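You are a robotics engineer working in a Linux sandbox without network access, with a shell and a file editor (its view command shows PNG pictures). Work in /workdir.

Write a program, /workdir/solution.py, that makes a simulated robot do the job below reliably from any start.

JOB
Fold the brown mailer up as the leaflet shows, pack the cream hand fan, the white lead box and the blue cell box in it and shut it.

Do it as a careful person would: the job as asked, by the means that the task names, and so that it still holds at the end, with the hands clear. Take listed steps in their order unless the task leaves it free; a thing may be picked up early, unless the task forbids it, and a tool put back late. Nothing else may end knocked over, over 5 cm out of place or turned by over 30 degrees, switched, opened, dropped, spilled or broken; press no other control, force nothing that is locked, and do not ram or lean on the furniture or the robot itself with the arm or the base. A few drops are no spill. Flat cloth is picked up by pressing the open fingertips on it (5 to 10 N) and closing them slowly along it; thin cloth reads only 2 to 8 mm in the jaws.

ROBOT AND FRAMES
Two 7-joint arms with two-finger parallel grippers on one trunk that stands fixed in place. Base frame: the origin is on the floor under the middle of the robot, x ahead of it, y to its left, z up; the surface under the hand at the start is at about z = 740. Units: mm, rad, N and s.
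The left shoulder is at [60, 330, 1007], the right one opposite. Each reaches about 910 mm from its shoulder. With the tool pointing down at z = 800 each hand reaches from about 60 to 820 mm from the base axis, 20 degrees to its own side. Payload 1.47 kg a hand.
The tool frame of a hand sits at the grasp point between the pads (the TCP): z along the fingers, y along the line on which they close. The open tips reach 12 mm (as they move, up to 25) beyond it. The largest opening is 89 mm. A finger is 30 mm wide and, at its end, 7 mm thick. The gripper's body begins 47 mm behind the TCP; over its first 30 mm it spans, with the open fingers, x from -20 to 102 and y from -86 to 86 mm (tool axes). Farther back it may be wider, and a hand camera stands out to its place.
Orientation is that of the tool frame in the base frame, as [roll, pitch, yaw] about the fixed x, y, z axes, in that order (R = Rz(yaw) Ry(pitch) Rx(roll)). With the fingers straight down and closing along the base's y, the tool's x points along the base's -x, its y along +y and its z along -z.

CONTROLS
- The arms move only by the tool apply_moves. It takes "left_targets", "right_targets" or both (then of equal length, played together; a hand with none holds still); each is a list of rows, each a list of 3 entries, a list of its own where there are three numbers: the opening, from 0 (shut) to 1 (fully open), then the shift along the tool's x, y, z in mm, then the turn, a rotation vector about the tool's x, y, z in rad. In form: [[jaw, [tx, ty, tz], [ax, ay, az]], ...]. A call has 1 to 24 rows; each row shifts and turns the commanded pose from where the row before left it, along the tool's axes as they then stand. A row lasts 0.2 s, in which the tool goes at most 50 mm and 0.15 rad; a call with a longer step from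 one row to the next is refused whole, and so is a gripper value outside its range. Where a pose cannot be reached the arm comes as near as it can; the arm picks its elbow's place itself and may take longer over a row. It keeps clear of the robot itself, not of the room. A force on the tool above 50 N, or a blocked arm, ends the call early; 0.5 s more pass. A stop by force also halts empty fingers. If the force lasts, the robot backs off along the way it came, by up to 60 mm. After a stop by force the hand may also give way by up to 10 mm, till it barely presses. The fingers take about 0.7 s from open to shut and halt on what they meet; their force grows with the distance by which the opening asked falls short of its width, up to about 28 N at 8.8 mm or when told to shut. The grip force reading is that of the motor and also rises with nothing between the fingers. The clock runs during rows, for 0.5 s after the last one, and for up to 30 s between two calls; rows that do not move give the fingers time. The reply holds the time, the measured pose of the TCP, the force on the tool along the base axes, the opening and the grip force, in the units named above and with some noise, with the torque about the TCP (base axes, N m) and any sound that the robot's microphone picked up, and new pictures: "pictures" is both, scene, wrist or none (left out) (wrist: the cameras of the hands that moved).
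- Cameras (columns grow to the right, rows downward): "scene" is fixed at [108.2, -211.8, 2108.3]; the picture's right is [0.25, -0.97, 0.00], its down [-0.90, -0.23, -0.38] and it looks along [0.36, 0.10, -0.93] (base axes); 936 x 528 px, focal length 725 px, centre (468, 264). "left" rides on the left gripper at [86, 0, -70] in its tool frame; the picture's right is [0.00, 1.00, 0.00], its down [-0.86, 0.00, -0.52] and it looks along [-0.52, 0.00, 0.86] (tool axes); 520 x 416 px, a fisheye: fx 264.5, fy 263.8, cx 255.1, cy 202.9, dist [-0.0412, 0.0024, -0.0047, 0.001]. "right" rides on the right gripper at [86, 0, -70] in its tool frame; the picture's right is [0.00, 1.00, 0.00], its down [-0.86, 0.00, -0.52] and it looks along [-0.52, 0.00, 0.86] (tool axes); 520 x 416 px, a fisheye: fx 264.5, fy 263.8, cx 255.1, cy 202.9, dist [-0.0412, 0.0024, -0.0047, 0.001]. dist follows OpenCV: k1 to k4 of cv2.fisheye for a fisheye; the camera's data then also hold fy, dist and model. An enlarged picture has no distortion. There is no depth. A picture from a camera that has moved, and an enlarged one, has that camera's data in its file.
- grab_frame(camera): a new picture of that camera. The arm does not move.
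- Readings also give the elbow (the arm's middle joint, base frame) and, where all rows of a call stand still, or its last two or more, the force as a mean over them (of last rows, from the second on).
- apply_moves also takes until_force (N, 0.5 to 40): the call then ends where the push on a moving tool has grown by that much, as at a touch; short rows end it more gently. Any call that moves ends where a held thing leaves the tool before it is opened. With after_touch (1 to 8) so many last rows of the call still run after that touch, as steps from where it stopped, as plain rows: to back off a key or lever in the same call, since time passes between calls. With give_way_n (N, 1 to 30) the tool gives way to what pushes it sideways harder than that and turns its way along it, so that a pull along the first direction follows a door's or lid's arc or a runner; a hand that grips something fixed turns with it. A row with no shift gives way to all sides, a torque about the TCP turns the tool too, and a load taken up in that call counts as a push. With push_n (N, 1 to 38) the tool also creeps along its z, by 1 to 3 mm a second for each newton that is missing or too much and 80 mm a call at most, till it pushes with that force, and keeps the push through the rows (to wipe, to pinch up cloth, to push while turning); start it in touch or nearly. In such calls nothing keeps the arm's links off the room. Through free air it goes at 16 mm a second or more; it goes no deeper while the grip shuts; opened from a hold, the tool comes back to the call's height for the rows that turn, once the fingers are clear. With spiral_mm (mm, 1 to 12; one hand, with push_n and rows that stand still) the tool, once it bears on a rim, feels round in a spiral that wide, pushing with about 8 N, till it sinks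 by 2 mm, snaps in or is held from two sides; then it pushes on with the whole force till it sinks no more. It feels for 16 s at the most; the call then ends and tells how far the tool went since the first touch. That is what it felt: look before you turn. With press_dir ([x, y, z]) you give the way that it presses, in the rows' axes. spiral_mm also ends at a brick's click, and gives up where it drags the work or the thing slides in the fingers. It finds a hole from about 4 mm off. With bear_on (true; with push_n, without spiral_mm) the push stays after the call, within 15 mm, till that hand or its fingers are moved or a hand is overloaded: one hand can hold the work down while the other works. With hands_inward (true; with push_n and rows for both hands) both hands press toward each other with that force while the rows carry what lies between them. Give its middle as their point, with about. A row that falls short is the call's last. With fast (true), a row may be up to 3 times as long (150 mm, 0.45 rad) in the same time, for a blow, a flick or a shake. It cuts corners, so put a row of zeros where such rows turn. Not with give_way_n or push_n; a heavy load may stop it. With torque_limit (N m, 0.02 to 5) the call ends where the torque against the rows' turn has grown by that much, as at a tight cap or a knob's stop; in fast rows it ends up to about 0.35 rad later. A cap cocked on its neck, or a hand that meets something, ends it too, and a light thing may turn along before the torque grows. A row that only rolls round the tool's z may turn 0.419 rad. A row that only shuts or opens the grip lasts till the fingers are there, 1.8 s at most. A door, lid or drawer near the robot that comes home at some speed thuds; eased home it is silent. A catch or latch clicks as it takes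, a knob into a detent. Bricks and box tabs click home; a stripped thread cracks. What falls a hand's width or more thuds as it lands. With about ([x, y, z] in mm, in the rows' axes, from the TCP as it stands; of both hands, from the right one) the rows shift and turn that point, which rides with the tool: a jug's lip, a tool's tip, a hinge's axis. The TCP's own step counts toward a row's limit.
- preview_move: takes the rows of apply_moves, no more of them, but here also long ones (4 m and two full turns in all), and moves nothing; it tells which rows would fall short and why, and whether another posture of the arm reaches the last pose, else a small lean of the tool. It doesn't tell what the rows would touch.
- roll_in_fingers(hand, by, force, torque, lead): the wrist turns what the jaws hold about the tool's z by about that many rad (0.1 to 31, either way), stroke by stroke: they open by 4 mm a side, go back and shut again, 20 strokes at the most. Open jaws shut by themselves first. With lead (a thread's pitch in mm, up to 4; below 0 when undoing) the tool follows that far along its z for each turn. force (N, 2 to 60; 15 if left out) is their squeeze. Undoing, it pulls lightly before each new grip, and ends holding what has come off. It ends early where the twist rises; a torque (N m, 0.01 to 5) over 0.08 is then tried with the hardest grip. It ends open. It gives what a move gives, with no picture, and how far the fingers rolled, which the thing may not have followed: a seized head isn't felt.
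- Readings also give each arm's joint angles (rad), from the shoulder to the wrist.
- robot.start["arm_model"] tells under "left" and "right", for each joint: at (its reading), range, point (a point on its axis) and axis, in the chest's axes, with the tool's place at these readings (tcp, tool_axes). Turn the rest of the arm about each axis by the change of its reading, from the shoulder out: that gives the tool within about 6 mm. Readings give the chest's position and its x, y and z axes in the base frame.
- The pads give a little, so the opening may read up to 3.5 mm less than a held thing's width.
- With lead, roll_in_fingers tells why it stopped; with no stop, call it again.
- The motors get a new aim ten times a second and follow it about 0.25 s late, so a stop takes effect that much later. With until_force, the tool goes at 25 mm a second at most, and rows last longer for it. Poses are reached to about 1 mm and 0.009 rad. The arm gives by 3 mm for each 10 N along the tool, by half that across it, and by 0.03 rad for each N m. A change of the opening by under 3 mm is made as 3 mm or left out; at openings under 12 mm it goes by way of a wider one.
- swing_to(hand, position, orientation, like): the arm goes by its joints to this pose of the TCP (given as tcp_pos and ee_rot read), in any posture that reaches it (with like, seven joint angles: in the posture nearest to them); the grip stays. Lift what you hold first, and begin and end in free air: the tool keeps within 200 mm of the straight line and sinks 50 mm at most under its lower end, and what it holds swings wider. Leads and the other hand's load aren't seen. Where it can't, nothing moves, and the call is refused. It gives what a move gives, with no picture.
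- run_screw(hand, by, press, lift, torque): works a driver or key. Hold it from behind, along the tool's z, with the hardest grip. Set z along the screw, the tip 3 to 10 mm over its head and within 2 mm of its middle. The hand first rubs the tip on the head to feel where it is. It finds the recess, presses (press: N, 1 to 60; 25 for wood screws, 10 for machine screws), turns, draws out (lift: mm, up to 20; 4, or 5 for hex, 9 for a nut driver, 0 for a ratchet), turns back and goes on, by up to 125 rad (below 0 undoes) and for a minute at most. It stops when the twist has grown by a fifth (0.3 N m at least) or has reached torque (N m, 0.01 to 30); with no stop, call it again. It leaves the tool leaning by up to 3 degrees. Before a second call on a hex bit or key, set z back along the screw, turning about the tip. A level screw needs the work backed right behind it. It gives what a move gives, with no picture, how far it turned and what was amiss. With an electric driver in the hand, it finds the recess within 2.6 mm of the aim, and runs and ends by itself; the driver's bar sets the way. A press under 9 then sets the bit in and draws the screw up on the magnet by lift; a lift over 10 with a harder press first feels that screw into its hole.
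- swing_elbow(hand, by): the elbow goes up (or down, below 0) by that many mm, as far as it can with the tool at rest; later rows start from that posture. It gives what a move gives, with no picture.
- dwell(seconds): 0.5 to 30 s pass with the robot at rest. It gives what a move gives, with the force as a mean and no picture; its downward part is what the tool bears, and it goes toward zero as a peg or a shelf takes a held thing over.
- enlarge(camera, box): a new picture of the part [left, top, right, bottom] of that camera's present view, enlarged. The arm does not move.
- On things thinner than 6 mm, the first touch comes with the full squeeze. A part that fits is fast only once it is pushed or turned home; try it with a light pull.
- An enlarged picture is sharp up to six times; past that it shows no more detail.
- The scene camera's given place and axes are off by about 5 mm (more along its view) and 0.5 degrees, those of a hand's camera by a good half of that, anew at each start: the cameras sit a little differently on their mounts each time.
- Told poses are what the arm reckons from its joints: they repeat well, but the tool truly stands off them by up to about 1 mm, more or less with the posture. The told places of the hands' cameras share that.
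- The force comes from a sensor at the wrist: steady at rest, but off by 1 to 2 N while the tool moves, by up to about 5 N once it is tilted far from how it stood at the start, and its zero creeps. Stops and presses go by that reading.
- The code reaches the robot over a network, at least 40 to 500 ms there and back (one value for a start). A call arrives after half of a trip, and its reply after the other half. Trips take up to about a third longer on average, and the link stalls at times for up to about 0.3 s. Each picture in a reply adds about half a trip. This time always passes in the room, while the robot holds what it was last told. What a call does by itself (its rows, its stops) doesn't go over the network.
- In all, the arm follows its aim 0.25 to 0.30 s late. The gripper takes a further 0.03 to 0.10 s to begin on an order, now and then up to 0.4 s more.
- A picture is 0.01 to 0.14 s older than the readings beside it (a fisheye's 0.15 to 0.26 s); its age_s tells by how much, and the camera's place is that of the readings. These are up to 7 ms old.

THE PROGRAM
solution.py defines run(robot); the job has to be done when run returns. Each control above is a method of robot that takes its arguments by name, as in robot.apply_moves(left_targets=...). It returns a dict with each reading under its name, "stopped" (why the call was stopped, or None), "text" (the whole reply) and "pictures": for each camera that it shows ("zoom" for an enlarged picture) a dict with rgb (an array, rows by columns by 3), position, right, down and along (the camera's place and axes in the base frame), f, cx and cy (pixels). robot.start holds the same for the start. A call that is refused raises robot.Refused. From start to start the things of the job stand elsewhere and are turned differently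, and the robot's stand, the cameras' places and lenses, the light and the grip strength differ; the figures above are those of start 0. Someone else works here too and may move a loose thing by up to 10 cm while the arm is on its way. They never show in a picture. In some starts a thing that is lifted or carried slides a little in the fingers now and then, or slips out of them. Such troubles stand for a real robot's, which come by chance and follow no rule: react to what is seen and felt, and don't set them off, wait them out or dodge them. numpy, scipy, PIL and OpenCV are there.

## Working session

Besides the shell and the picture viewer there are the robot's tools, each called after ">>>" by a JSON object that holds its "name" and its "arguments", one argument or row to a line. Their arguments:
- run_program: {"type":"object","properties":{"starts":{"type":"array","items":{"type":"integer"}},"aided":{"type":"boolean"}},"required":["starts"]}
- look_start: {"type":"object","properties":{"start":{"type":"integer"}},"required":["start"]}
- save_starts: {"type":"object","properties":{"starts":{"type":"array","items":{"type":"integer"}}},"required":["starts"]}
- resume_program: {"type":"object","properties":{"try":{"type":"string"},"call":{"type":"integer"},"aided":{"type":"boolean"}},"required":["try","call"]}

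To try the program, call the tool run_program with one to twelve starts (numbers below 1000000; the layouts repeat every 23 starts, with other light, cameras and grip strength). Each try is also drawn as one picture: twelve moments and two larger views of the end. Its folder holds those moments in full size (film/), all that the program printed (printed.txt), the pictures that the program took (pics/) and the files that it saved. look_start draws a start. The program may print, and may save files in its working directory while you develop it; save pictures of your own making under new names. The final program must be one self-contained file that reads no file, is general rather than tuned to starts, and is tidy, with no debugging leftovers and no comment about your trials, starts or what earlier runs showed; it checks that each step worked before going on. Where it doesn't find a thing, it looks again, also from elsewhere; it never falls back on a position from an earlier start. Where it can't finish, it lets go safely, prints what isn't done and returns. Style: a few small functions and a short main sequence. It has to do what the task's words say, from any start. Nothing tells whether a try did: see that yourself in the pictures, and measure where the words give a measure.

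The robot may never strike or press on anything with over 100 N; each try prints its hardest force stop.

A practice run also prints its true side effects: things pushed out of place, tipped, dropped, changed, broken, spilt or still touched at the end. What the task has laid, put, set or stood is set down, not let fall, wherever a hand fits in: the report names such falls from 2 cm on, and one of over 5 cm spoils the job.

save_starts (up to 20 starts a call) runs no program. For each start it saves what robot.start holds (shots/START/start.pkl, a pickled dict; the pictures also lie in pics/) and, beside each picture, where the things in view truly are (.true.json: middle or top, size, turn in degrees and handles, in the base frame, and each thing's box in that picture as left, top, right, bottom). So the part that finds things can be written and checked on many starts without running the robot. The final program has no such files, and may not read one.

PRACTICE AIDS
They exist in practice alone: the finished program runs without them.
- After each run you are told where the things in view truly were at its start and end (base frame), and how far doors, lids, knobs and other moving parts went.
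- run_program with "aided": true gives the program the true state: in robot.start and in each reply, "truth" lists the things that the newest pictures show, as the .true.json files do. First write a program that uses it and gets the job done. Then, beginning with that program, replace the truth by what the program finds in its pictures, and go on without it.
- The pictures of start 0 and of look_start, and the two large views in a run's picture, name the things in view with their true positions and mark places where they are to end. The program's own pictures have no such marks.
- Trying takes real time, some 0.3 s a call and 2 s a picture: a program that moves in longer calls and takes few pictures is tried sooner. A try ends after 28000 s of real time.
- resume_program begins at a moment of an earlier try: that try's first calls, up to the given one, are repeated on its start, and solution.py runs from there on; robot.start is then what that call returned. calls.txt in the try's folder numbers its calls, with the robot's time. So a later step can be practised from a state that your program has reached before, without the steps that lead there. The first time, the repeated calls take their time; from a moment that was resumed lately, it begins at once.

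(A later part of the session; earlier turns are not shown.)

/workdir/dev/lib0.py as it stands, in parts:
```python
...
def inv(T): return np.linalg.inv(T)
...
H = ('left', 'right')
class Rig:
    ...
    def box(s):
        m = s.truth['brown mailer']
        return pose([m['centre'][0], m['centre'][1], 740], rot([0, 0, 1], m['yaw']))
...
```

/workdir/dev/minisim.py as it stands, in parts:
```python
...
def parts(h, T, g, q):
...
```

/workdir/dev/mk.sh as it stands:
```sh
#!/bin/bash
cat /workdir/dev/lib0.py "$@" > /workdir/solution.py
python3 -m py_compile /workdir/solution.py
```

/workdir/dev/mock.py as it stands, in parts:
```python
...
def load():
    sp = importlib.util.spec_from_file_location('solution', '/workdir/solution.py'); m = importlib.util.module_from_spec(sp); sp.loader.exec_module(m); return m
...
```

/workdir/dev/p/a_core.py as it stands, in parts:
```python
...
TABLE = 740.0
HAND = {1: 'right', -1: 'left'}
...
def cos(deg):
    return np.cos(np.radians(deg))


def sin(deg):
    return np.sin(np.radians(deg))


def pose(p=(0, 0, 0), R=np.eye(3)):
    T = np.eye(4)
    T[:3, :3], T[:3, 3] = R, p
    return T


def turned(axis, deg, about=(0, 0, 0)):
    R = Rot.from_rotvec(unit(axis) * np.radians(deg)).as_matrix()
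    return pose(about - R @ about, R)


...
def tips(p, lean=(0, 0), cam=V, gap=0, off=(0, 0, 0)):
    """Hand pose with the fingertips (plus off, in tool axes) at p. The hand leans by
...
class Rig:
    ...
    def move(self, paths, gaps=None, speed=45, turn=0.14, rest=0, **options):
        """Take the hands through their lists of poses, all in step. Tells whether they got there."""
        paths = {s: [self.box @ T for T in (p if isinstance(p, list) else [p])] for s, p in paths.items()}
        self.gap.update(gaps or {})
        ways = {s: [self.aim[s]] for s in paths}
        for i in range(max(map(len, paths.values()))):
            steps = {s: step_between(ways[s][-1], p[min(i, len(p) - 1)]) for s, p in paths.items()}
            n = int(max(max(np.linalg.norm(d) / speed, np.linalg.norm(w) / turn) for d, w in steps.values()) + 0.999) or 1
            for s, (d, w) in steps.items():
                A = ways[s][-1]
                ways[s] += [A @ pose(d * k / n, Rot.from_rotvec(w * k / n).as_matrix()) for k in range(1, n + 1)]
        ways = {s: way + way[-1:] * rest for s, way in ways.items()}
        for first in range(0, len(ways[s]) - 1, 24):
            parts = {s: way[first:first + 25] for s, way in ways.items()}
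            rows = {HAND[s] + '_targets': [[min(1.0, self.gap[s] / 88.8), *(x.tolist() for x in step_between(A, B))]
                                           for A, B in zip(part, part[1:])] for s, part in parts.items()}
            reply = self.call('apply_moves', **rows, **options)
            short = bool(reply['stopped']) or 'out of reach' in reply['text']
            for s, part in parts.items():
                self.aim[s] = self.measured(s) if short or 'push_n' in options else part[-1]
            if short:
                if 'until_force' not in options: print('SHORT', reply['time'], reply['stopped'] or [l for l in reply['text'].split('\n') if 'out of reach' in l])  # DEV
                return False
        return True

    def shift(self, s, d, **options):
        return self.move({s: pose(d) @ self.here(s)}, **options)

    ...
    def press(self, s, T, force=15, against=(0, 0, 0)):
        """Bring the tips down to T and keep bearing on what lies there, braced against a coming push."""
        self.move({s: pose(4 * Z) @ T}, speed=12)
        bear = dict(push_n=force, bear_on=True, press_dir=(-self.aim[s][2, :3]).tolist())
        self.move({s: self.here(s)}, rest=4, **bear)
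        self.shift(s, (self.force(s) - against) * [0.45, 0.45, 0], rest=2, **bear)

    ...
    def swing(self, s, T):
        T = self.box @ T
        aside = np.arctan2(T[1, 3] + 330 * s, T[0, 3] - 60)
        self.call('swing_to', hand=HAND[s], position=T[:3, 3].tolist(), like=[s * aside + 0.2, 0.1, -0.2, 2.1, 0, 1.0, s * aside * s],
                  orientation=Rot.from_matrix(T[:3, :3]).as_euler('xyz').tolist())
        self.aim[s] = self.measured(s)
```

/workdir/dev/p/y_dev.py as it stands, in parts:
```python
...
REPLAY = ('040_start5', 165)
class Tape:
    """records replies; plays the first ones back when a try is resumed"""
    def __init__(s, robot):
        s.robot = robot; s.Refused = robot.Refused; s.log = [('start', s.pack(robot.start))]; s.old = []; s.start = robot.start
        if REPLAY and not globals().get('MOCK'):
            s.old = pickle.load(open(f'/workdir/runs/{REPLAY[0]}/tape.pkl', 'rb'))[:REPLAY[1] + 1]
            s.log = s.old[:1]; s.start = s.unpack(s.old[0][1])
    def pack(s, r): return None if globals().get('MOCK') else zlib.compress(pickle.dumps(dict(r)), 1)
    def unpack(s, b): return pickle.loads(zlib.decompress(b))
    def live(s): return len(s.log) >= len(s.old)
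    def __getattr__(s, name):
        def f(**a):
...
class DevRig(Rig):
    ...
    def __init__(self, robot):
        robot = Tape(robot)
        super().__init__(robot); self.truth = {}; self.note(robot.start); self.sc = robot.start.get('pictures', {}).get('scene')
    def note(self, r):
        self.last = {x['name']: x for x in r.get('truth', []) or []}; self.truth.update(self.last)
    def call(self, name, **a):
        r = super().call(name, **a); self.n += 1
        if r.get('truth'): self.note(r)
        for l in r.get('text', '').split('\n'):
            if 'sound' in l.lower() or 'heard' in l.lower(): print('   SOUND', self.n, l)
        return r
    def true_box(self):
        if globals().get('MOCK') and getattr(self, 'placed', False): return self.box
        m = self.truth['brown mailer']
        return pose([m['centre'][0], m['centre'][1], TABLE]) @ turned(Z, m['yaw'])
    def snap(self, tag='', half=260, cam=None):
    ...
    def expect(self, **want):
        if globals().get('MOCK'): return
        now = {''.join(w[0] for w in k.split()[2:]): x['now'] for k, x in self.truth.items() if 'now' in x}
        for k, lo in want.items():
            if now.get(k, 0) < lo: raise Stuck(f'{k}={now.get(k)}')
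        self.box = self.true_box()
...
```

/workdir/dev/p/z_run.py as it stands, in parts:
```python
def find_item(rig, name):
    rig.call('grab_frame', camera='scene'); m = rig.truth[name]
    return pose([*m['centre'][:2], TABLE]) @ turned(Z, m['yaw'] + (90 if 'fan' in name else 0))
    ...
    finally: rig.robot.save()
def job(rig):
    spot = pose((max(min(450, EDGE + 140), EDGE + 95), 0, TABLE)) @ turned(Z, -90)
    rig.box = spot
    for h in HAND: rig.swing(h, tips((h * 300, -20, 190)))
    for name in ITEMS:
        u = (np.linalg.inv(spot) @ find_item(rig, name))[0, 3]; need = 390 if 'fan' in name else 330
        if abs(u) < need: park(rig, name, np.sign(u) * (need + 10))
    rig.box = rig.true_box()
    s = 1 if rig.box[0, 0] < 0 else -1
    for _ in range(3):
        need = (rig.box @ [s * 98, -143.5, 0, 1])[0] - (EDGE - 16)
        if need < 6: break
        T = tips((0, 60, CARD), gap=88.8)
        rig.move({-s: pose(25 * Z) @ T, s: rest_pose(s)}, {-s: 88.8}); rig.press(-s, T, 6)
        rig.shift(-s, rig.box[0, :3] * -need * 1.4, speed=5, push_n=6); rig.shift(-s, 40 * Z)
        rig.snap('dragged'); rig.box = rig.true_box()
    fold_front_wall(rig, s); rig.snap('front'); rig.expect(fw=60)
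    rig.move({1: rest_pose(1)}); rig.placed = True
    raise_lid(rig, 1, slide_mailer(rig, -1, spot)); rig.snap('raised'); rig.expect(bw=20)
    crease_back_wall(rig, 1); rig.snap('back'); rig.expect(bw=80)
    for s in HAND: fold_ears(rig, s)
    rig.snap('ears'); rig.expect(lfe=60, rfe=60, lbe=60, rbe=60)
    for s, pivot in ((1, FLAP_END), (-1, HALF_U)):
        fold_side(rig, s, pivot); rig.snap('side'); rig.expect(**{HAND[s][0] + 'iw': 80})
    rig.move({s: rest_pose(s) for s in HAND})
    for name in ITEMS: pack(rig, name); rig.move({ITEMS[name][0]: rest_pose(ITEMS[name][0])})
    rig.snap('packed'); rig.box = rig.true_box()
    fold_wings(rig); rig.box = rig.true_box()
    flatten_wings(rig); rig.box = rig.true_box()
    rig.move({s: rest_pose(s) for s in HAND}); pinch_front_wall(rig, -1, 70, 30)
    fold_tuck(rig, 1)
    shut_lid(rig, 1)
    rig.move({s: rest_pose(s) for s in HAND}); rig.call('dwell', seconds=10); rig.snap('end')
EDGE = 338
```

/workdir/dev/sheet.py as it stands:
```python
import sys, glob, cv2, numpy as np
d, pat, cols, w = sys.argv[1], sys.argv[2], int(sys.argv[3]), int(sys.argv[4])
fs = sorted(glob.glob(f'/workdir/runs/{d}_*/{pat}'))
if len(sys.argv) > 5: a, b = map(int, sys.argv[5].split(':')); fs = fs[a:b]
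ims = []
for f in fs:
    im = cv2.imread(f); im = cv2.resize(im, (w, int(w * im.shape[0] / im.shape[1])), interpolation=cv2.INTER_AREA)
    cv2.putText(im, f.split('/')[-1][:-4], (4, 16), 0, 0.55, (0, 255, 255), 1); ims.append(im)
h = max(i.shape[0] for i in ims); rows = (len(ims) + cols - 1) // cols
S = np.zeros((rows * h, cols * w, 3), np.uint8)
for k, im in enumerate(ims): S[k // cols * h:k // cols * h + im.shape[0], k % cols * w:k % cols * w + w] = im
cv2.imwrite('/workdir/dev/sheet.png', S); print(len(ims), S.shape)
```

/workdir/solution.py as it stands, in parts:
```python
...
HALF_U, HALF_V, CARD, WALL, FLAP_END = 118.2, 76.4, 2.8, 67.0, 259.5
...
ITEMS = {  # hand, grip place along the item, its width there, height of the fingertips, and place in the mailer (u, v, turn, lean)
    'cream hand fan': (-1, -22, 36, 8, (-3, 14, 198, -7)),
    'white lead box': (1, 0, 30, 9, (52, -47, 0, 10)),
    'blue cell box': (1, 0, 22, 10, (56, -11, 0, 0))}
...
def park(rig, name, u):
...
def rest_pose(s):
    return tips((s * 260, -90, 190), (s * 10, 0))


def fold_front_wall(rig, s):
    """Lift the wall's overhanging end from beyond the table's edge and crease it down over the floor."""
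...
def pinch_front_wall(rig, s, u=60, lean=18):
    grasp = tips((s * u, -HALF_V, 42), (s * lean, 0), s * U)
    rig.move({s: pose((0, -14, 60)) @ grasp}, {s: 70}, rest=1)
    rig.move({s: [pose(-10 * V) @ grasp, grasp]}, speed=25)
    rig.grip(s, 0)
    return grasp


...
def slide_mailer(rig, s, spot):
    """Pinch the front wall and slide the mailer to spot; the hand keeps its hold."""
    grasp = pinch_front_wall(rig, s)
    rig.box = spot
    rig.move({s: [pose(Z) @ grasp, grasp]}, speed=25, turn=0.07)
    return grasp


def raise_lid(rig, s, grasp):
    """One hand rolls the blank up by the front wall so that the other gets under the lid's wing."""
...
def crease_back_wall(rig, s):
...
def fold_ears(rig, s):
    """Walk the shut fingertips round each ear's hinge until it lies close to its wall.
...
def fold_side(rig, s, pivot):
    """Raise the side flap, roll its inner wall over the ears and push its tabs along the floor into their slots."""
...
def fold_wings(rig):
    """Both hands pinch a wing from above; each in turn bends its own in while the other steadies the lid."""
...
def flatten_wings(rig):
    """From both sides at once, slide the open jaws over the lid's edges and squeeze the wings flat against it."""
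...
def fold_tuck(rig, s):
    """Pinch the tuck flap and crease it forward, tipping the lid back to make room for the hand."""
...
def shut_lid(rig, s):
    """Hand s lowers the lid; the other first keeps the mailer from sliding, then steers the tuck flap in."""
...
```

```bash
cd /workdir; python3 - <<'E'
p='dev/p/y_dev.py'; s=open(p).read()
a=s.index("    def __init__(s, robot):"); b=s.index("    def pack(s, r)")
s=s[:a]+'''    def __init__(s, robot):
        s.robot = robot; s.Refused = robot.Refused; s.log = [('start', s.pack(robot.start))]; s.old = []; s.start = robot.start; s.stage = None
        if REPLAY and not globals().get('MOCK'):
            if len(REPLAY) > 2:
                s.stage = REPLAY[2]; s.log = [None] * REPLAY[1] + [('start ' + s.stage, s.log[0][1])]
            else:
                s.old = pickle.load(open(f'/workdir/runs/{REPLAY[0]}/tape.pkl', 'rb'))[:REPLAY[1] + 1]
                k = sum(x is None for x in s.old); s.log = s.old[:k + 1]; s.start = s.unpack(s.old[k][1]); s.stage = (s.old[k][0].split() + [None])[1]
'''+s[b:]
s=s.replace("super().__init__(robot); self.truth = {};","self.n = len(robot.log) - 1\n        super().__init__(robot); self.truth = {};")
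s=s.replace("    def note(self, r):","""    def due(self, stage):
        if self.robot.stage == stage:
            self.robot.stage = None; self.snap('resumed'); self.call('grab_frame', camera='scene'); self.box = self.true_box()
        if self.robot.stage is None and self.robot.live(): print('==', stage, self.n)
        return self.robot.stage is None
    def note(self, r):""")
s=s.replace("if 'sound' in l.lower() or 'heard' in l.lower(): print","if 'heard' in l.lower() and self.robot.live(): print")
open(p,'w').write(s)
p='dev/p/a_core.py'; s=open(p).read()
s=s.replace("if 'until_force' not in options: print","if 'until_force' not in options and self.robot.live(): print")
open(p,'w').write(s)
p='dev/p/z_run.py'; s=open(p).read()
a=s.index("def job(rig):")
s=s[:a]+'''def job(rig):
    spot = pose((max(min(450, EDGE + 140), EDGE + 95), 0, TABLE)) @ turned(Z, -90)
    if rig.due('park'):
        rig.box = spot
        for h in HAND: rig.swing(h, tips((h * 300, -20, 190)))
        for name in ITEMS:
            u = (np.linalg.inv(spot) @ find_item(rig, name))[0, 3]; need = 390 if 'fan' in name else 330
            if abs(u) < need: park(rig, name, np.sign(u) * (need + 10))
    if rig.due('front'):
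        rig.box = rig.true_box()
        s = 1 if rig.box[0, 0] < 0 else -1
        for _ in range(3):
            need = (rig.box @ [s * 98, -143.5, 0, 1])[0] - (EDGE - 16)
            if need < 6: break
            T = tips((0, 60, CARD), gap=88.8)
            rig.move({-s: pose(25 * Z) @ T, s: rest_pose(s)}, {-s: 88.8}); rig.press(-s, T, 6)
            rig.shift(-s, rig.box[0, :3] * -need * 1.4, speed=5, push_n=6); rig.shift(-s, 40 * Z)
            rig.snap('dragged'); rig.box = rig.true_box()
        fold_front_wall(rig, s); rig.snap('front'); rig.expect(fw=60)
    if rig.due('back'):
        rig.move({1: rest_pose(1)}); rig.placed = True
        raise_lid(rig, 1, slide_mailer(rig, -1, spot)); rig.snap('raised'); rig.expect(bw=20)
        crease_back_wall(rig, 1); rig.snap('back'); rig.expect(bw=80)
    if rig.due('ears'):
        for s in HAND: fold_ears(rig, s)
        rig.snap('ears'); rig.expect(lfe=60, rfe=60, lbe=60, rbe=60)
    for s, pivot in ((1, FLAP_END), (-1, HALF_U)):
        if rig.due(HAND[s]):
            fold_side(rig, s, pivot); rig.snap('side'); rig.expect(**{HAND[s][0] + 'iw': 80})
    if rig.due('pack'):
        rig.move({s: rest_pose(s) for s in HAND})
        for name in ITEMS: pack(rig, name); rig.move({ITEMS[name][0]: rest_pose(ITEMS[name][0])})
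        rig.snap('packed'); rig.box = rig.true_box()
    if rig.due('wings'):
        fold_wings(rig); rig.box = rig.true_box()
    if rig.due('flatten'):
        flatten_wings(rig); rig.box = rig.true_box()
    if rig.due('tuck'):
        rig.move({s: rest_pose(s) for s in HAND}); pinch_front_wall(rig, -1, 70, 30)
        fold_tuck(rig, 1)
    if rig.due('shut'):
        shut_lid(rig, 1)
    rig.move({s: rest_pose(s) for s in HAND}); rig.call('dwell', seconds=10); rig.snap('end')
EDGE = 338
'''
open(p,'w').write(s)
p='dev/mock.py'; s=open(p).read()
open('dev/rp','w').write('''#!/bin/bash
# rp RUN N [STAGE] : set the replay point (no arguments: none) and build; with STAGE: begin there without the tape
cd /workdir
if [ -z "$1" ]; then v=None; else v="('$(basename $(ls -d runs/$1* | head -1))', $2${3:+, \\"$3\\"})"; fi
sed -i "s/^REPLAY = .*/REPLAY = $v/" dev/p/y_dev.py; dev/mk; grep ^REPLAY solution.py
''')
E
dev/rp 040 165 pack; python3 dev/mock.py 5
```

```text
REPLAY = ('040_start5', 165, "pack")
5 [514.0, 52.0] -69.0 382s 270 calls {'fold_tuck:380 r J5': 4, 'fold_tuck:381 r J5': 10}
```

>>> {"name": "resume_program", "arguments": {
  "try": "040_start5",
  "call": 165,
  "aided": true
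}}

```text
start 5: the program ran to its end; ended at 435 s after 118 calls; force stops 1, the hardest at 52 N; side effects: white lead box was let fall 4 cm into its place; picture: runs/043_start5/film.png
truly, at the start (base frame, mm): brown mailer middle [514.0, 52.0, 741.0], turned -69.0 degrees; cream hand fan middle [646.0, 377.0, 761.0], turned -78.0 degrees; brown mailer inside top [518.0, 54.0, 743.0], turned -69.0 degrees; white lead box middle [451.0, -251.0, 750.0], turned 117.0 degrees; blue cell box middle [658.0, -346.0, 751.0], turned -169.0 degrees; brown mailer left wall top middle [445.0, 229.0, 741.0], turned to 0.0 degrees (shut 90.0, open 0.0); brown mailer left outer wall middle [458.0, 194.0, 741.0], turned to 0.0 degrees (shut 90.0, open 0.0); brown mailer left inner wall middle [432.0, 263.0, 741.0], turned to 0.0 degrees (shut 90.0, open 0.0); brown mailer left front ear middle [358.0, 152.0, 741.0], turned to -0.0 degrees (shut 90.0, open 0.0); brown mailer right front ear middle [467.0, -127.0, 741.0], turned to -0.0 degrees (shut 90.0, open 0.0); brown mailer left back ear middle [561.0, 232.0, 741.0], turned to 0.0 degrees (shut 90.0, open 0.0); brown mailer right wall top middle [583.0, -125.0, 741.0], turned to 0.0 degrees (shut 90.0, open 0.0); brown mailer right inner wall middle [596.0, -159.0, 741.0], turned to 0.0 degrees (shut 90.0, open 0.0); brown mailer right outer wall middle [569.0, -90.0, 741.0], turned to 0.0 degrees (shut 90.0, open 0.0); brown mailer front wall middle [411.0, 12.0, 741.0], turned to 0.0 degrees (shut 90.0, open 0.0); brown mailer back wall middle [617.0, 92.0, 741.0], turned to -0.0 degrees (shut 90.0, open 0.0)
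truly, at the end (base frame, mm): white lead box middle [418.0, -50.0, 753.0], turned 87.0 degrees; brown mailer right lid wing middle [471.0, -107.0, 833.0], turned to 90.2 degrees (shut 90.0, open 0.0); brown mailer right wall top middle [473.0, -116.0, 810.0], turned to 86.6 degrees (shut 90.0, open 0.0); brown mailer left lid wing middle [483.0, 106.0, 833.0], turned to 90.4 degrees (shut 90.0, open 0.0); brown mailer left wall top middle [486.0, 114.0, 810.0], turned to 86.5 degrees (shut 90.0, open 0.0); brown mailer right outer wall middle [473.0, -119.0, 776.0], turned to 89.6 degrees (shut 90.0, open 0.0); brown mailer right inner wall middle [474.0, -112.0, 776.0], turned to 92.8 degrees (shut 90.0, open 0.0); brown mailer left outer wall middle [487.0, 118.0, 776.0], turned to 89.6 degrees (shut 90.0, open 0.0); brown mailer left inner wall middle [486.0, 110.0, 776.0], turned to 92.8 degrees (shut 90.0, open 0.0); brown mailer tuck flap middle [403.0, 4.0, 893.0], turned to 42.5 degrees (shut 90.0, open 0.0); brown mailer lid middle [494.0, -2.0, 853.0], turned to 53.4 degrees (shut 90.0, open 0.0); brown mailer front wall middle [404.0, 3.0, 775.0], turned to 91.0 degrees (shut 90.0, open 0.0); brown mailer back wall middle [556.0, -5.0, 776.0], turned to 91.1 degrees (shut 90.0, open 0.0)
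truly, parts that move: brown mailer left wall top turns from 90 (shut) to 0 (open) degrees: 0 at the start, 0 to 86.8 on the way, 86.5 at the end; brown mailer left outer wall turns from 90 (shut) to 0 (open) degrees: 0 at the start, 0 to 89.6 on the way, 89.6 at the end; brown mailer left inner wall turns from 90 (shut) to 0 (open) degrees: 0 at the start, 0 to 92.8 on the way, 92.8 at the end; brown mailer left front ear turns from 90 (shut) to 0 (open) degrees: -0 at the start, -0 to 89.7 on the way, 89.7 at the end; brown mailer right front ear turns from 90 (shut) to 0 (open) degrees: -0 at the start, -0 to 89.7 on the way, 89.7 at the end; brown mailer left back ear turns from 90 (shut) to 0 (open) degrees: 0 at the start, 0 to 89.7 on the way, 89.7 at the end; brown mailer right wall top turns from 90 (shut) to 0 (open) degrees: 0 at the start, 0 to 86.8 on the way, 86.6 at the end; brown mailer right inner wall turns from 90 (shut) to 0 (open) degrees: 0 at the start, 0 to 92.8 on the way, 92.8 at the end
 lfe=90 liw=93 llw=90 low=90 lwt=87 l=18 rlw=90 tf=54
  (256) (30,) l:[-62.7 -93.3  39.3] F[ 0.6 -4.3  1. ] g0 r:[-39.8  49.1 141.4] F[-0.4  2.9  1.8] g0
[257] (30,) t=401 d=(0,-0,2) -0deg t1 bw=91 fw=91 lbe=90 lfe=90 liw=93 llw=90 low=90 lwt=87 l=28 rlw=90 tf=54
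  (258) (40,) l:[-62.7 -93.5  39.2] F[ 0.3 -4.7  1.4] g0 r:[-39.6  36.4 135.6] F[-0.2  3.2  1.8] g0
[259] (40,) t=402 d=(0,-0,3) -0deg t2 bw=91 fw=91 lbe=90 lfe=90 liw=93 llw=90 low=90 lwt=87 l=38 rlw=90 tf=54
  (260) (48, 55) l:[-62.8 -92.4  39.2] F[ 0.8 -2.3  0.6] g0 r:[-40.2  19.8 121.3] F[-0.5  2.7  1.8] g0
[261] (48, 55) t=404 d=(0,-0,1) -0deg t0 bw=91 fw=91 lbe=90 lfe=90 liw=93 llw=90 low=90 lwt=87 l=53 rlw=90 tf=54
[263] before t=408 d=(-0,-1,0) -0deg t0 bw=91 fw=91 lbe=90 lfe=90 liw=93 llw=90 low=90 lwt=87 l=54 rlw=90 tf=54
  (264) flap l:[-63.1 -72.7 119.5] F[-0.2 -2.4  2.2] g0 r:[-40.1  18.4 120.2] F[ 0.2 -0.   0.6] g0
[265] flap t=410 d=(7,16,0) -6deg t0 bw=91 fw=91 lbe=90 lfe=90 liw=93 llw=90 low=90 lwt=86 l=64 rlw=90 tf=67
  (266) (60, 64) l:[-62.7 -78.6  95. ] F[ 0.6 -2.6  2.1] g0 r:[-40.8  10.4 109.1] F[-0.1 -0.2  0.6] g0
[267] (60, 64) t=412 d=(7,17,0) -6deg t0 bw=91 fw=91 lbe=90 lfe=90 liw=93 llw=90 low=90 lwt=86 l=72 rlw=90 tf=67
  (268) (68,) l:[-62.9 -80.4  84.6] F[ 0.7 -1.9  2. ] g0 r:[-40.5   7.9 103.2] F[-0.  -0.1  0.9] g0
[269] (68,) t=413 d=(7,17,0) -6deg t0 bw=91 fw=91 lbe=90 lfe=90 liw=93 llw=90 low=90 lwt=86 l=75 rlw=90 tf=67
  (270) (73,) l:[-63.1 -81.2  70.3] F[ 0.7 -2.   1.8] g0 r:[-40.6   4.6  96.3] F[-0.2 -0.2  1. ] g0
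[271] (73,) t=414 d=(7,17,0) -6deg t0 bw=91 fw=91 lbe=90 lfe=90 liw=93 llw=90 low=90 lwt=86 l=80 rlw=90 tf=66
[272]  t=414 d=(7,17,0) -6deg t0 bw=91 fw=91 lbe=90 lfe=90 liw=93 llw=90 low=90 lwt=86 l=80 rlw=90 tf=66
[274] in t=417 d=(7,17,0) -6deg t0 bw=91 fw=91 lbe=90 lfe=90 liw=93 llw=90 low=90 lwt=86 l=75 rlw=90 tf=55
  (275) 90 l:[-182.4 -111.6  141. ] F[ 0.7 -1.1  0.7] g0 r:[-40.9   1.2  75.5] F[0.9 0.2 5.9] g0
[276] 90 t=419 d=(7,17,0) -6deg t0 bw=91 fw=91 lbe=90 lfe=90 liw=93 llw=90 low=90 lwt=86 l=87 rlw=90 tf=52
  (277) pressed l:[-182.5 -111.6  141.1] F[ 0.7 -1.3  0.8] g0 r:[-40.7   1.1  75.1] F[ 0.4 -0.1  3.4] g0
[278] pressed t=420 d=(7,17,0) -6deg t0 bw=91 fw=91 lbe=90 lfe=90 liw=93 llw=90 low=90 lwt=86 l=87 rlw=90 tf=42
[280] shut t=422 d=(7,17,0) -6deg t0 bw=91 fw=91 lbe=90 lfe=90 liw=93 llw=90 low=90 lwt=86 l=60 rlw=90 tf=42
[283] end t=434 d=(7,17,0) -6deg t0 lfe=90 liw=93 llw=90 low=90 lwt=86 rfe=90 riw=93 rlw=90 row=90 rwt=87 tf=42
```

```bash
cd /workdir; cat > dev/pr <<'E'
#!/bin/bash
# pr RUN: compact printed.txt (finished walls left out)
cat /workdir/runs/$1*/printed.txt | sed -E 's/ [a-z]+=-?[12]\b//g; s/ ([lr][bf]e|[lr]ow)=90//g; s/ [lr]iw=9[23]//g; s/ [lr]wt=8[67]//g; s/ +/ /g; s/\[ /[/g; s/([0-9])\.[0-9]*/\1/g' | cut -c1-${W:-190}
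E
dev/pr 043 | head -52;  python3 dev/sheet.py 043 'pics/*zoom*.png' 4 480 1:17
```

```text
[167] resumed t=250 d=(458,5,0) -89deg t0 fw=89
== pack 168
 (174) gripped l:[-388 172 9] F[-0 -0 0] g36 r:[259 -89 191] F[-0 -0 0] g50
 (177) over l:[18 19 34] F[0 -0 -1 ] g36 r:[259 -89 191] F[0 -0 0] g50
[178] over t=268 d=(0,0,0) -0deg t0 bw=89 fw=89
 (179) down l:[19 19 16] F[0 -0 0] g36 r:[259 -89 191] F[-0 -0 0] g50
[182] packed t=274 d=(0,3,0) 1deg t0 bw=89 fw=89 rlw=8
 (193) gripped l:[-260 -91 190] F[0 -0 0] g43 r:[287 -31 8] F[-0 -0 0] g30
SHORT 293 stopped in row 5 (right hand): the force on the tool passed its limit at 52 N (the readings are from after the stop); the commanded pose is now the measured one
 (195) over l:[-260 -91 190] F[0 -0 0] g43 r:[50 -44 55] F[0 -0 3] g30
[196] over t=293 d=(0,3,0) 1deg t0 bw=89 fw=91 rlw=8
 (197) down l:[-260 -91 190] F[0 -0 0] g43 r:[50 -44 56 ] F[0 -0 1] g30
[200] packed t=298 d=(0,3,0) 1deg t0 fw=91 rlw=8
 (206) gripped l:[-260 -91 190] F[0 -0 0] g43 r:[354 193 10] F[-0 -0 0] g22
 (208) over l:[-260 -91 190] F[0 -0 0] g43 r:[55 -11 34] F[-0 -0 0 ] g22
[209] over t=315 d=(0,3,0) 1deg t0 bw=89 fw=91 rlw=8
 (210) down l:[-260 -91 190] F[0 -0 0] g43 r:[55 -11 15] F[-0 0 1] g22
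[213] packed t=321 d=(0,3,0) 1deg t0 fw=91 rlw=8
[215] packed t=324 d=(0,3,0) 1deg t0 rlw=8
== wings 215
[218] astride t=330 d=(0,-0,0) 0deg t0 rlw=8
 (219) pinched l:[-143 75 179] F[0 -0 0] g3 r:[142 76 178] F[-0 0 0] g3
 (221) wing l:[-143 75 179] F[2 -0 0] g3 r:[125 45 178] F[-3 -0 0] g3
 (223) wing l:[-125 43 179] F[3 0 1] g3 r:[125 45 178] F[-2 0 1 ] g3
[226] wings t=348 d=(0,-0,0) 1deg t0 llw=57 rlw=58
== flatten 226
[228] beside t=353 d=(0,-0,0) -0deg t0 llw=57 rlw=58
 (229) astride l:[-79 74 159 ] F[-0 -1 1] g64 r:[77 75 159] F[1 -0 0] g64
[230] astride t=355 d=(-1,1,0) -0deg t0 llw=131 rlw=133
 (231) squeezed l:[-74 75 157] F[0 -0 0] g8 r:[72 75 157] F[-0 0 2] g8
[232] squeezed t=357 d=(1,1,0) -0deg t0 llw=172 rlw=172
[235] flattened t=360 d=(0,2,0) -0deg t0 llw=91 rlw=90
== tuck 235
 (242) pinched l:[-71 -76 39] F[0 -1 0] g3 r:[49 76 249] F[0 -0 0] g3
 (243) tuck l:[-71 -75 40] F[0 1 0] g3 r:[48 128 206] F[-1 1 9] g3
[244] tuck t=380 d=(0,2,1) 1deg t0 bw=86 fw=89 llw=90 l=-25 rlw=90 tf=107
[248] tucked t=385 d=(0,1,1) -0deg t0 bw=91 fw=90 llw=90 rlw=90 tf=55
== shut 248
[253] behind t=397 d=(0,1,0) -0deg t0 bw=91 fw=90 llw=90 rlw=90 tf=55
 (254) (-10, 0, 10, 20) l:[-62 -93 39] F[0 -3 0] g0 r:[-40 62 145] F[-0 3 2] g0
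[255] (-10, 0, 10, 20) t=400 d=(0,-0,2) -0deg t1 bw=91 fw=90 llw=90 l=18 rlw=90 tf=54
 (256) (30,) l:[-62 -93 39] F[0 -4 1 ] g0 r:[-39 49 141] F[-0 2 1] g0
[257] (30,) t=401 d=(0,-0,2) -0deg t1 bw=91 fw=91 llw=90 l=28 rlw=90 tf=54
 (258) (40,) l:[-62 -93 39] F[0 -4 1] g0 r:[-39 36 135] F[-0 3 1] g0
[259] (40,) t=402 d=(0,-0,3) -0deg t2 bw=91 fw=91 llw=90 l=38 rlw=90 tf=54
 (260) (48, 55) l:[-62 -92 39] F[0 -2 0] g0 r:[-40 19 121] F[-0 2 1] g0
[261] (48, 55) t=404 d=(0,-0,1) -0deg t0 bw=91 fw=91 llw=90 l=53 rlw=90 tf=54
[263] before t=408 d=(-0,-1,0) -0deg t0 bw=91 fw=91 llw=90 l=54 rlw=90 tf=54
 (264) flap l:[-63 -72 119] F[-0 -2 2] g0 r:[-40 18 120] F[0 -0 0] g0
[265] flap t=410 d=(7,16,0) -6deg t0 bw=91 fw=91 llw=90 l=64 rlw=90 tf=67
 (266) (60, 64) l:[-62 -78 95 ] F[0 -2 2] g0 r:[-40 10 109] F[-0 -0 0] g0
[267] (60, 64) t=412 d=(7,17,0) -6deg t0 bw=91 fw=91 llw=90 l=72 rlw=90 tf=67
16 (1080, 1920, 3)
```

View /workdir/dev/sheet.png

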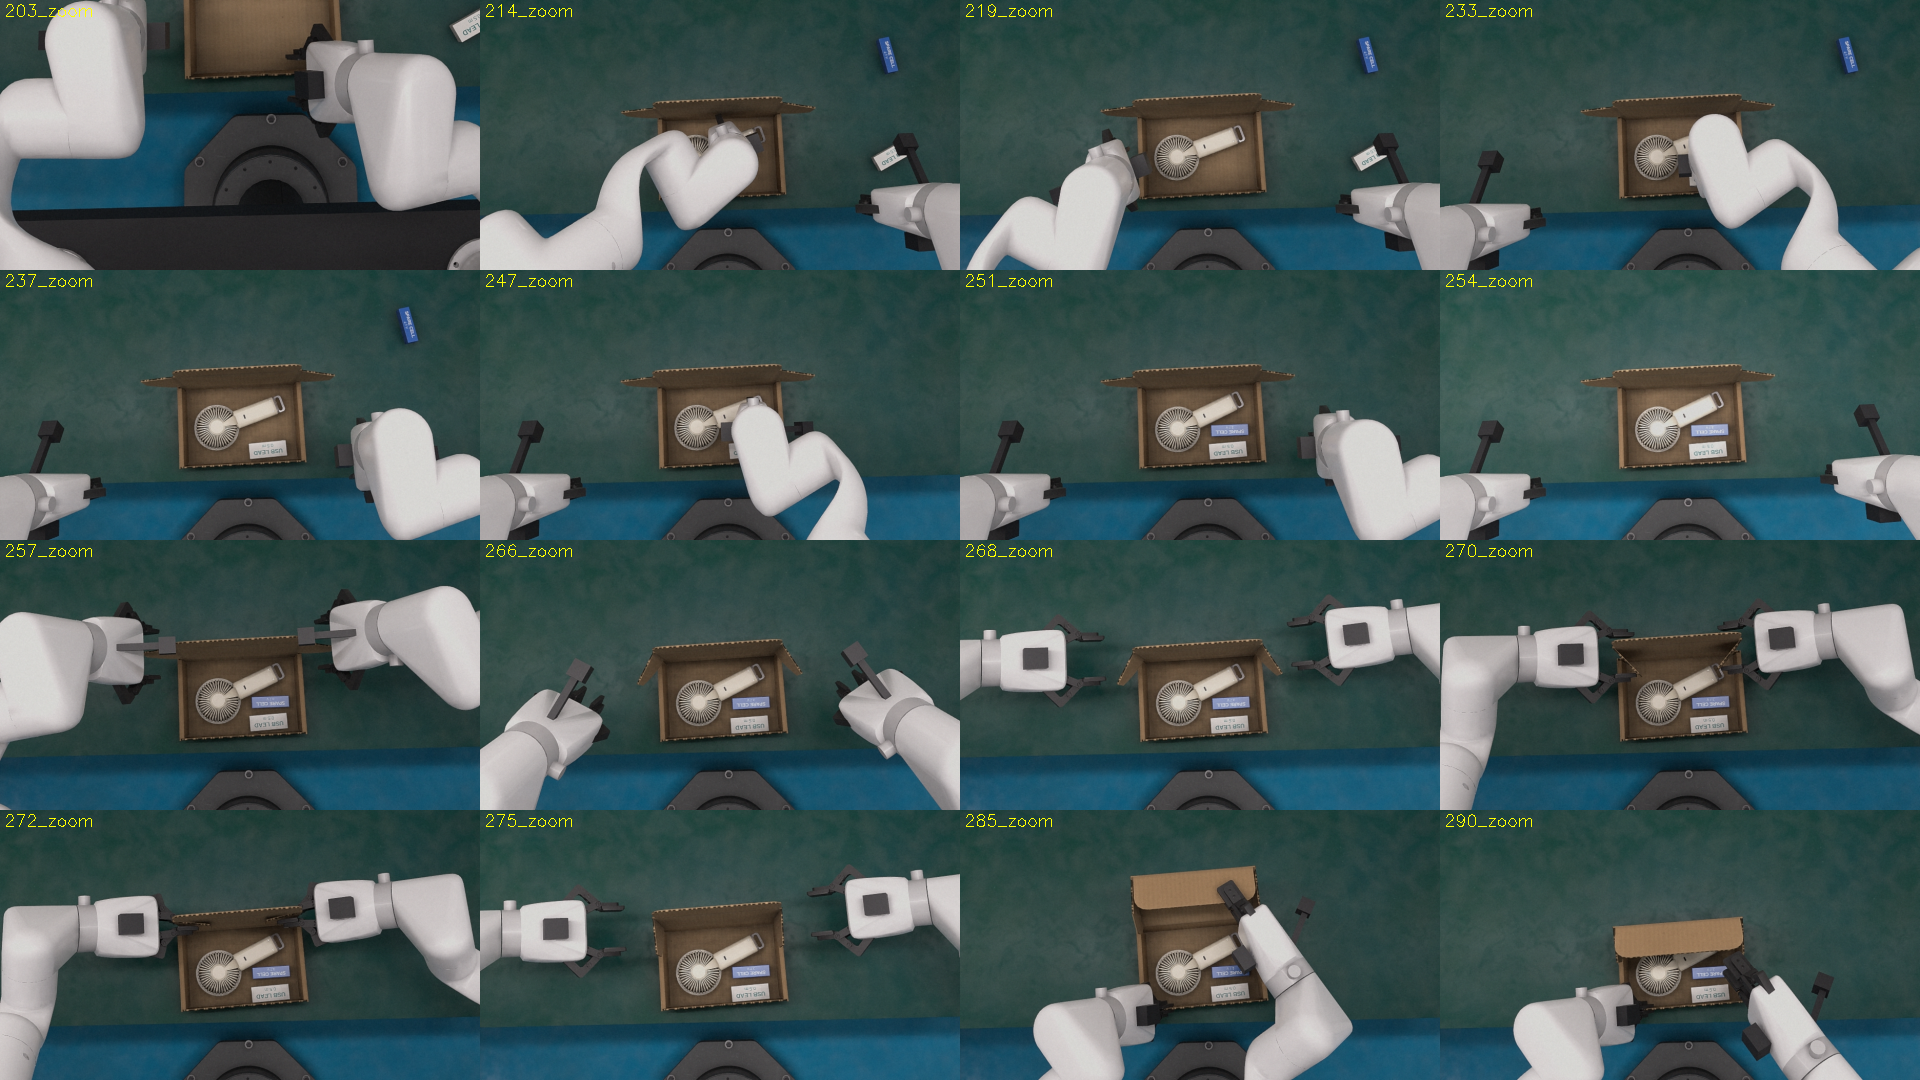

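```bash
cd /workdir; cat > dev/layout.py <<'E'
import sys; sys.path.insert(0,'/workdir/dev')
import numpy as np, minisim as ms
from mock import load
from scipy.optimize import differential_evolution as de
m=load(); U,V,Z=np.eye(3)
def line(a,b,n): return np.linspace(a,b,n)
walls=np.vstack([line((-110,-75,68.5),(110,-75,68.5),45),line((-110,-75,71.5),(-110,75,71.5),31),line((110,-75,71.5),(110,75,71.5),31)]+[line((-165,75,z),(165,75,z),34) for z in (68,76,84,92,100,120,140,170,200,240,280)])
def outline(kind):
    if kind=='fan':
        a=np.linspace(0,6.28,24); return np.vstack([np.c_[48.5+46*np.cos(a),46*np.sin(a)],line((-94.5,-18),(5,-18),12),line((-94.5,18),(5,18),12)])
    w=15 if kind=='lead' else 11
    return np.vstack([line((-37,-w),(37,-w),8),line((-37,w),(37,w),8),[(37,0),(-37,0)]])
OUT={k:outline(k) for k in ('fan','lead','cell')}
def sd(kind,P):
    def box(P,c,e): Q=np.abs(P-c)-e; return np.linalg.norm(np.maximum(Q,0),axis=1)+np.minimum(Q.max(1),0)
    if kind=='fan': return np.minimum(np.linalg.norm(P-[48.5,0],axis=1)-46,box(P,[-44.5,0],[50,18]))
    return box(P,[0,0],[37,15 if kind=='lead' else 11])
W={'fan':36,'lead':30,'cell':22}; H={'fan':8,'lead':10,'cell':11}
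PARTS={k:[p for n,p in ms.parts('left',np.eye(4),W[k]+6,None).items()] for k in W}
def clear(x,verbose=False):
    c={}; placed=[]
    for k,(u,v,t,lean,al) in zip(W,np.reshape(x,(3,5))):
        I=m.pose((u,v,2.8))@m.turned(Z,t); T=I@m.turned(U,lean)@m.tips((al,0,H[k]),cam=U,gap=W[k])
        P=OUT[k]@I[:2,:2].T+I[:2,3]
        c[k+' wall']=min(108-np.abs(P[:,0]).max(),74-np.abs(P[:,1]).max())
        X=(walls-T[:3,3])@T[:3,:3]; c[k+' hand']=min(ms.sdf(p,X)[0].min() for p in PARTS[k])
        F=np.array([(al+a,b*(W[k]/2+10)) for a in (-15,0,15) for b in (-1,1)])@I[:2,:2].T+I[:2,3]
        for k2,I2 in placed:
            c[k+' '+k2]=sd(k2,(np.vstack([P,F])-I2[:2,3])@I2[:2,:2]).min()
        placed.append((k,I))
    if verbose: print({k:round(v,1) for k,v in c.items()})
    return -min(c.values())-0.02*np.mean(np.minimum(list(c.values()),15))
if __name__=='__main__':
    L=float(sys.argv[1])
    cur=[-3,14,198,7,-22, 52,-47,0,-10,0, 56,-11,0,0,0]; clear(cur,True); cur[3]=-7; clear(cur,True)
    for seed,(a,b) in enumerate((((-30,130),(-30,130)),((-30,130),(-30,130)),((50,130),(50,130)))):
        B=[(-20,20),(-35,35),(150,215),(-L,L),(-30,-16)]+[(-90,90),(-60,60),a,(-L,L),(-12,12)]+[(-90,90),(-60,60),b,(-L,L),(-12,12)]
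        r=de(clear,B,seed=seed,maxiter=160,popsize=6,tol=0,polish=False,mutation=(0.4,0.8),recombination=0.8)
        print(np.round(r.x).reshape(3,5).tolist(),round(-r.fun,1)); clear(r.x,True)
E
time (python3 dev/layout.py 10 & python3 dev/layout.py 15 > /tmp/l15; wait; cat /tmp/l15)
```

```text
{'fan wall': np.float64(12.9), 'fan hand': np.float64(-19.2), 'lead wall': np.float64(12.0), 'lead hand': np.float64(-6.7), 'lead fan': np.float64(25.2), 'cell wall': np.float64(15.0), 'cell hand': np.float64(3.8), 'cell fan': np.float64(-0.6), 'cell lead': np.float64(0.0)}
{'fan wall': np.float64(12.9), 'fan hand': np.float64(-3.8), 'lead wall': np.float64(12.0), 'lead hand': np.float64(-6.7), 'lead fan': np.float64(25.2), 'cell wall': np.float64(15.0), 'cell hand': np.float64(3.8), 'cell fan': np.float64(-0.6), 'cell lead': np.float64(0.0)}
[[-9.0, -26.0, 177.0, -8.0, -23.0], [24.0, 32.0, 87.0, -1.0, -5.0], [65.0, 30.0, 90.0, 10.0, -1.0]] 4.7
{'fan wall': np.float64(4.6), 'fan hand': np.float64(4.6), 'lead wall': np.float64(4.6), 'lead hand': np.float64(4.6), 'lead fan': np.float64(4.6), 'cell wall': np.float64(7.2), 'cell hand': np.float64(4.6), 'cell fan': np.float64(4.7), 'cell lead': np.float64(4.6)}
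[[6.0, 13.0, 183.0, -10.0, -24.0], [67.0, -30.0, -0.0, 9.0, 12.0], [-49.0, -59.0, -0.0, 10.0, -0.0]] 3.6
{'fan wall': np.float64(6.2), 'fan hand': np.float64(3.5), 'lead wall': np.float64(3.6), 'lead hand': np.float64(3.5), 'lead fan': np.float64(3.5), 'cell wall': np.float64(3.5), 'cell hand': np.float64(12.3), 'cell fan': np.float64(3.6), 'cell lead': np.float64(42.4)}
[[-20.0, 3.0, 215.0, -10.0, -17.0], [35.0, -32.0, 90.0, -8.0, -12.0], [86.0, -6.0, 90.0, 10.0, 10.0]] 0.1
{'fan wall': np.float64(2.1), 'fan hand': np.float64(9.0), 'lead wall': np.float64(5.2), 'lead hand': np.float64(13.4), 'lead fan': np.float64(3.1), 'cell wall': np.float64(10.6), 'cell hand': np.float64(-0.1), 'cell fan': np.float64(13.7), 'cell lead': np.float64(14.9)}
{'fan wall': np.float64(12.9), 'fan hand': np.float64(-19.2), 'lead wall': np.float64(12.0), 'lead hand': np.float64(-6.7), 'lead fan': np.float64(25.2), 'cell wall': np.float64(15.0), 'cell hand': np.float64(3.8), 'cell fan': np.float64(-0.6), 'cell lead': np.float64(0.0)}
{'fan wall': np.float64(12.9), 'fan hand': np.float64(-3.8), 'lead wall': np.float64(12.0), 'lead hand': np.float64(-6.7), 'lead fan': np.float64(25.2), 'cell wall': np.float64(15.0), 'cell hand': np.float64(3.8), 'cell fan': np.float64(-0.6), 'cell lead': np.float64(0.0)}
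[[-10.0, -1.0, 155.0, 6.0, -17.0], [57.0, 24.0, -25.0, 15.0, 12.0], [-49.0, -55.0, -0.0, 15.0, 3.0]] 8.4
{'fan wall': np.float64(8.2), 'fan hand': np.float64(8.6), 'lead wall': np.float64(10.6), 'lead hand': np.float64(9.3), 'lead fan': np.float64(8.2), 'cell wall': np.float64(8.2), 'cell hand': np.float64(13.7), 'cell fan': np.float64(8.2), 'cell lead': np.float64(76.4)}
[[13.0, -0.0, 150.0, 6.0, -17.0], [-89.0, -33.0, 90.0, -11.0, -10.0], [-10.0, -57.0, 0.0, 15.0, 4.0]] 4.0
{'fan wall': np.float64(3.8), 'fan hand': np.float64(9.8), 'lead wall': np.float64(3.8), 'lead hand': np.float64(10.5), 'lead fan': np.float64(3.8), 'cell wall': np.float64(6.0), 'cell hand': np.float64(15.0), 'cell fan': np.float64(14.7), 'cell lead': np.float64(27.5)}
[[-6.0, 23.0, 181.0, -15.0, -16.0], [33.0, -34.0, 91.0, -9.0, -9.0], [72.0, -34.0, 91.0, 6.0, -6.0]] 2.8
{'fan wall': np.float64(6.0), 'fan hand': np.float64(2.7), 'lead wall': np.float64(2.7), 'lead hand': np.float64(13.1), 'lead fan': np.float64(2.7), 'cell wall': np.float64(3.1), 'cell hand': np.float64(2.7), 'cell fan': np.float64(3.0), 'cell lead': np.float64(2.7)}
real	2m19.023s
user	4m29.171s
sys	0m0.255s
```

```bash
cd /workdir; python3 - <<'E'
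p='dev/layout.py'; s=open(p).read()
s=s.replace("walls=np.vstack([line((-110,-75,68.5),(110,-75,68.5),45),line((-110,-75,71.5),(-110,75,71.5),31),line((110,-75,71.5),(110,75,71.5),31)]+[line((-165,75,z),(165,75,z),34) for z in (68,76,84,92,100,120,140,170,200,240,280)])",
"walls=np.vstack([l for d in (0,25,55) for l in (line((-110,-75,68.5-d),(110,-75,68.5-d),23),line((-110,-75,71.5-d),(-110,75,71.5-d),16),line((110,-75,71.5-d),(110,75,71.5-d),16))]+[line((-110,75,z),(110,75,z),23) for z in (20,45,68,76,84,92,100,140,180,280)])")
s=s.replace("ms.parts('left',np.eye(4),W[k]+6,None).items()]","ms.parts('left',np.eye(4),W[k]+6,None).items() if n[:4] in ('pad+','pad-','link','knuc','cam','knob')]")
s=s[:s.index("if __name__")]+'''if __name__=='__main__':
    k=int(sys.argv[1])
    for B in ([[(-20,10),(-5,25),(190,215),(-10,0),(-28,-17)]+[(30,72),(-58,-35),(-15,15),(-22,0),(-12,12)]+[(30,72),(-30,10),(-10,40),(-10,10),(-12,12)],
               [(-20,10),(-10,15),(150,170),(-10,10),(-28,-17)]+[(30,72),(10,55),(-45,10),(0,22),(-12,12)]+[(-70,-10),(-60,-35),(-30,10),(-22,0),(-12,12)]],
              [[(-20,10),(-20,15),(190,215),(-10,10),(-28,-17)]+[(30,72),(-58,-25),(-15,45),(-22,0),(-12,12)]+[(-70,-10),(35,60),(-10,30),(0,22),(-12,12)],
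               [(-20,10),(-25,5),(145,172),(-10,10),(-28,-17)]+[(30,72),(30,58),(-20,15),(0,22),(-12,12)]+[(30,72),(-10,30),(-40,10),(-10,10),(-12,12)]])[k]:
        r=de(clear,B,seed=1,maxiter=150,popsize=6,tol=0,polish=False,mutation=(0.4,0.8),recombination=0.8)
        print(np.round(r.x).reshape(3,5).tolist(),round(-r.fun,1)); clear(r.x,True)
'''
s=s.replace("k:round(v,1)","k:round(float(v),1)")
open(p,'w').write(s)
E
time (python3 dev/layout.py 0 & python3 dev/layout.py 1 > /tmp/l15; wait; cat /tmp/l15)
```

```text
[[-15.0, 3.0, 211.0, -10.0, -19.0], [57.0, -44.0, 3.0, -19.0, 5.0], [63.0, -2.0, 15.0, -2.0, 12.0]] 6.1
{'fan wall': 6.0, 'fan hand': 7.6, 'lead wall': 12.4, 'lead hand': 6.0, 'lead fan': 29.5, 'cell wall': 6.3, 'cell hand': 6.0, 'cell fan': 6.0, 'cell lead': 6.0}
[[-10.0, 4.0, 160.0, 3.0, -22.0], [61.0, 33.0, -19.0, 22.0, 11.0], [-30.0, -48.0, 9.0, -20.0, 12.0]] 7.2
{'fan wall': 7.1, 'fan hand': 7.1, 'lead wall': 7.6, 'lead hand': 8.9, 'lead fan': 7.4, 'cell wall': 8.8, 'cell hand': 7.1, 'cell fan': 7.1, 'cell lead': 60.0}
[[10.0, 3.0, 212.0, -10.0, -17.0], [58.0, -29.0, 35.0, -15.0, 5.0], [-66.0, 39.0, 1.0, 22.0, -12.0]] 5.4
{'fan wall': 5.2, 'fan hand': 9.1, 'lead wall': 10.9, 'lead hand': 13.7, 'lead fan': 6.7, 'cell wall': 5.2, 'cell hand': 5.2, 'cell fan': 5.2, 'cell lead': 81.8}
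[[-20.0, -3.0, 146.0, 10.0, -28.0], [46.0, 58.0, -1.0, 11.0, -11.0], [54.0, 7.0, -18.0, 3.0, 12.0]] -3.8
{'fan wall': 2.3, 'fan hand': 9.8, 'lead wall': 0.1, 'lead hand': -3.9, 'lead fan': 25.3, 'cell wall': 15.2, 'cell hand': 12.4, 'cell fan': 11.2, 'cell lead': 14.9}
real	0m38.391s
user	1m15.456s
sys	0m0.121s
```

```bash
cd /workdir; python3 - <<'E'
p='dev/layout.py'; s=open(p).read()
s=s.replace("min(108-np.abs(P[:,0]).max(),74-np.abs(P[:,1]).max())","min(105-np.abs(P[:,0]).max(),76-P[:,1].max(),71+P[:,1].min())")
s=s.replace("for p in PARTS[k])\n","for p in PARTS[k])+5\n").replace("b*(W[k]/2+10)","b*(W[k]/2+7)")
s=s[:s.index("if __name__")]+'''if __name__=='__main__':
    B=[(-20,10),(-5,25),(190,215),(-9,0),(-24,-17)]+[(30,72),(-58,-35),(-15,15),(-15,0),(-8,8)]+[(30,72),(-30,10),(-10,40),(-10,10),(-10,10)]
    r=de(clear,B,seed=int(sys.argv[1]),maxiter=250,popsize=6,tol=0,polish=False,mutation=(0.4,0.8),recombination=0.8)
    print(np.round(r.x).reshape(3,5).tolist(),round(-r.fun,1)); clear(r.x,True)
'''
open(p,'w').write(s)
E
python3 dev/layout.py 0 & python3 dev/layout.py 1 > /tmp/l15; wait; cat /tmp/l15
```

```text
[[-10.0, 6.0, 210.0, -9.0, -17.0], [54.0, -49.0, 0.0, -0.0, 1.0], [58.0, -6.0, 16.0, -3.0, 6.0]] 7.1
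{'fan wall': 6.9, 'fan hand': 9.5, 'lead wall': 7.4, 'lead hand': 6.9, 'lead fan': 24.5, 'cell wall': 8.6, 'cell hand': 15.0, 'cell fan': 6.9, 'cell lead': 6.9}
[[-10.0, 6.0, 210.0, -9.0, -17.0], [58.0, -49.0, -0.0, -0.0, -1.0], [57.0, -5.0, 18.0, -1.0, 10.0]] 7.1
{'fan wall': 6.9, 'fan hand': 9.5, 'lead wall': 7.4, 'lead hand': 6.9, 'lead fan': 29.1, 'cell wall': 9.0, 'cell hand': 16.4, 'cell fan': 6.9, 'cell lead': 6.9}
```

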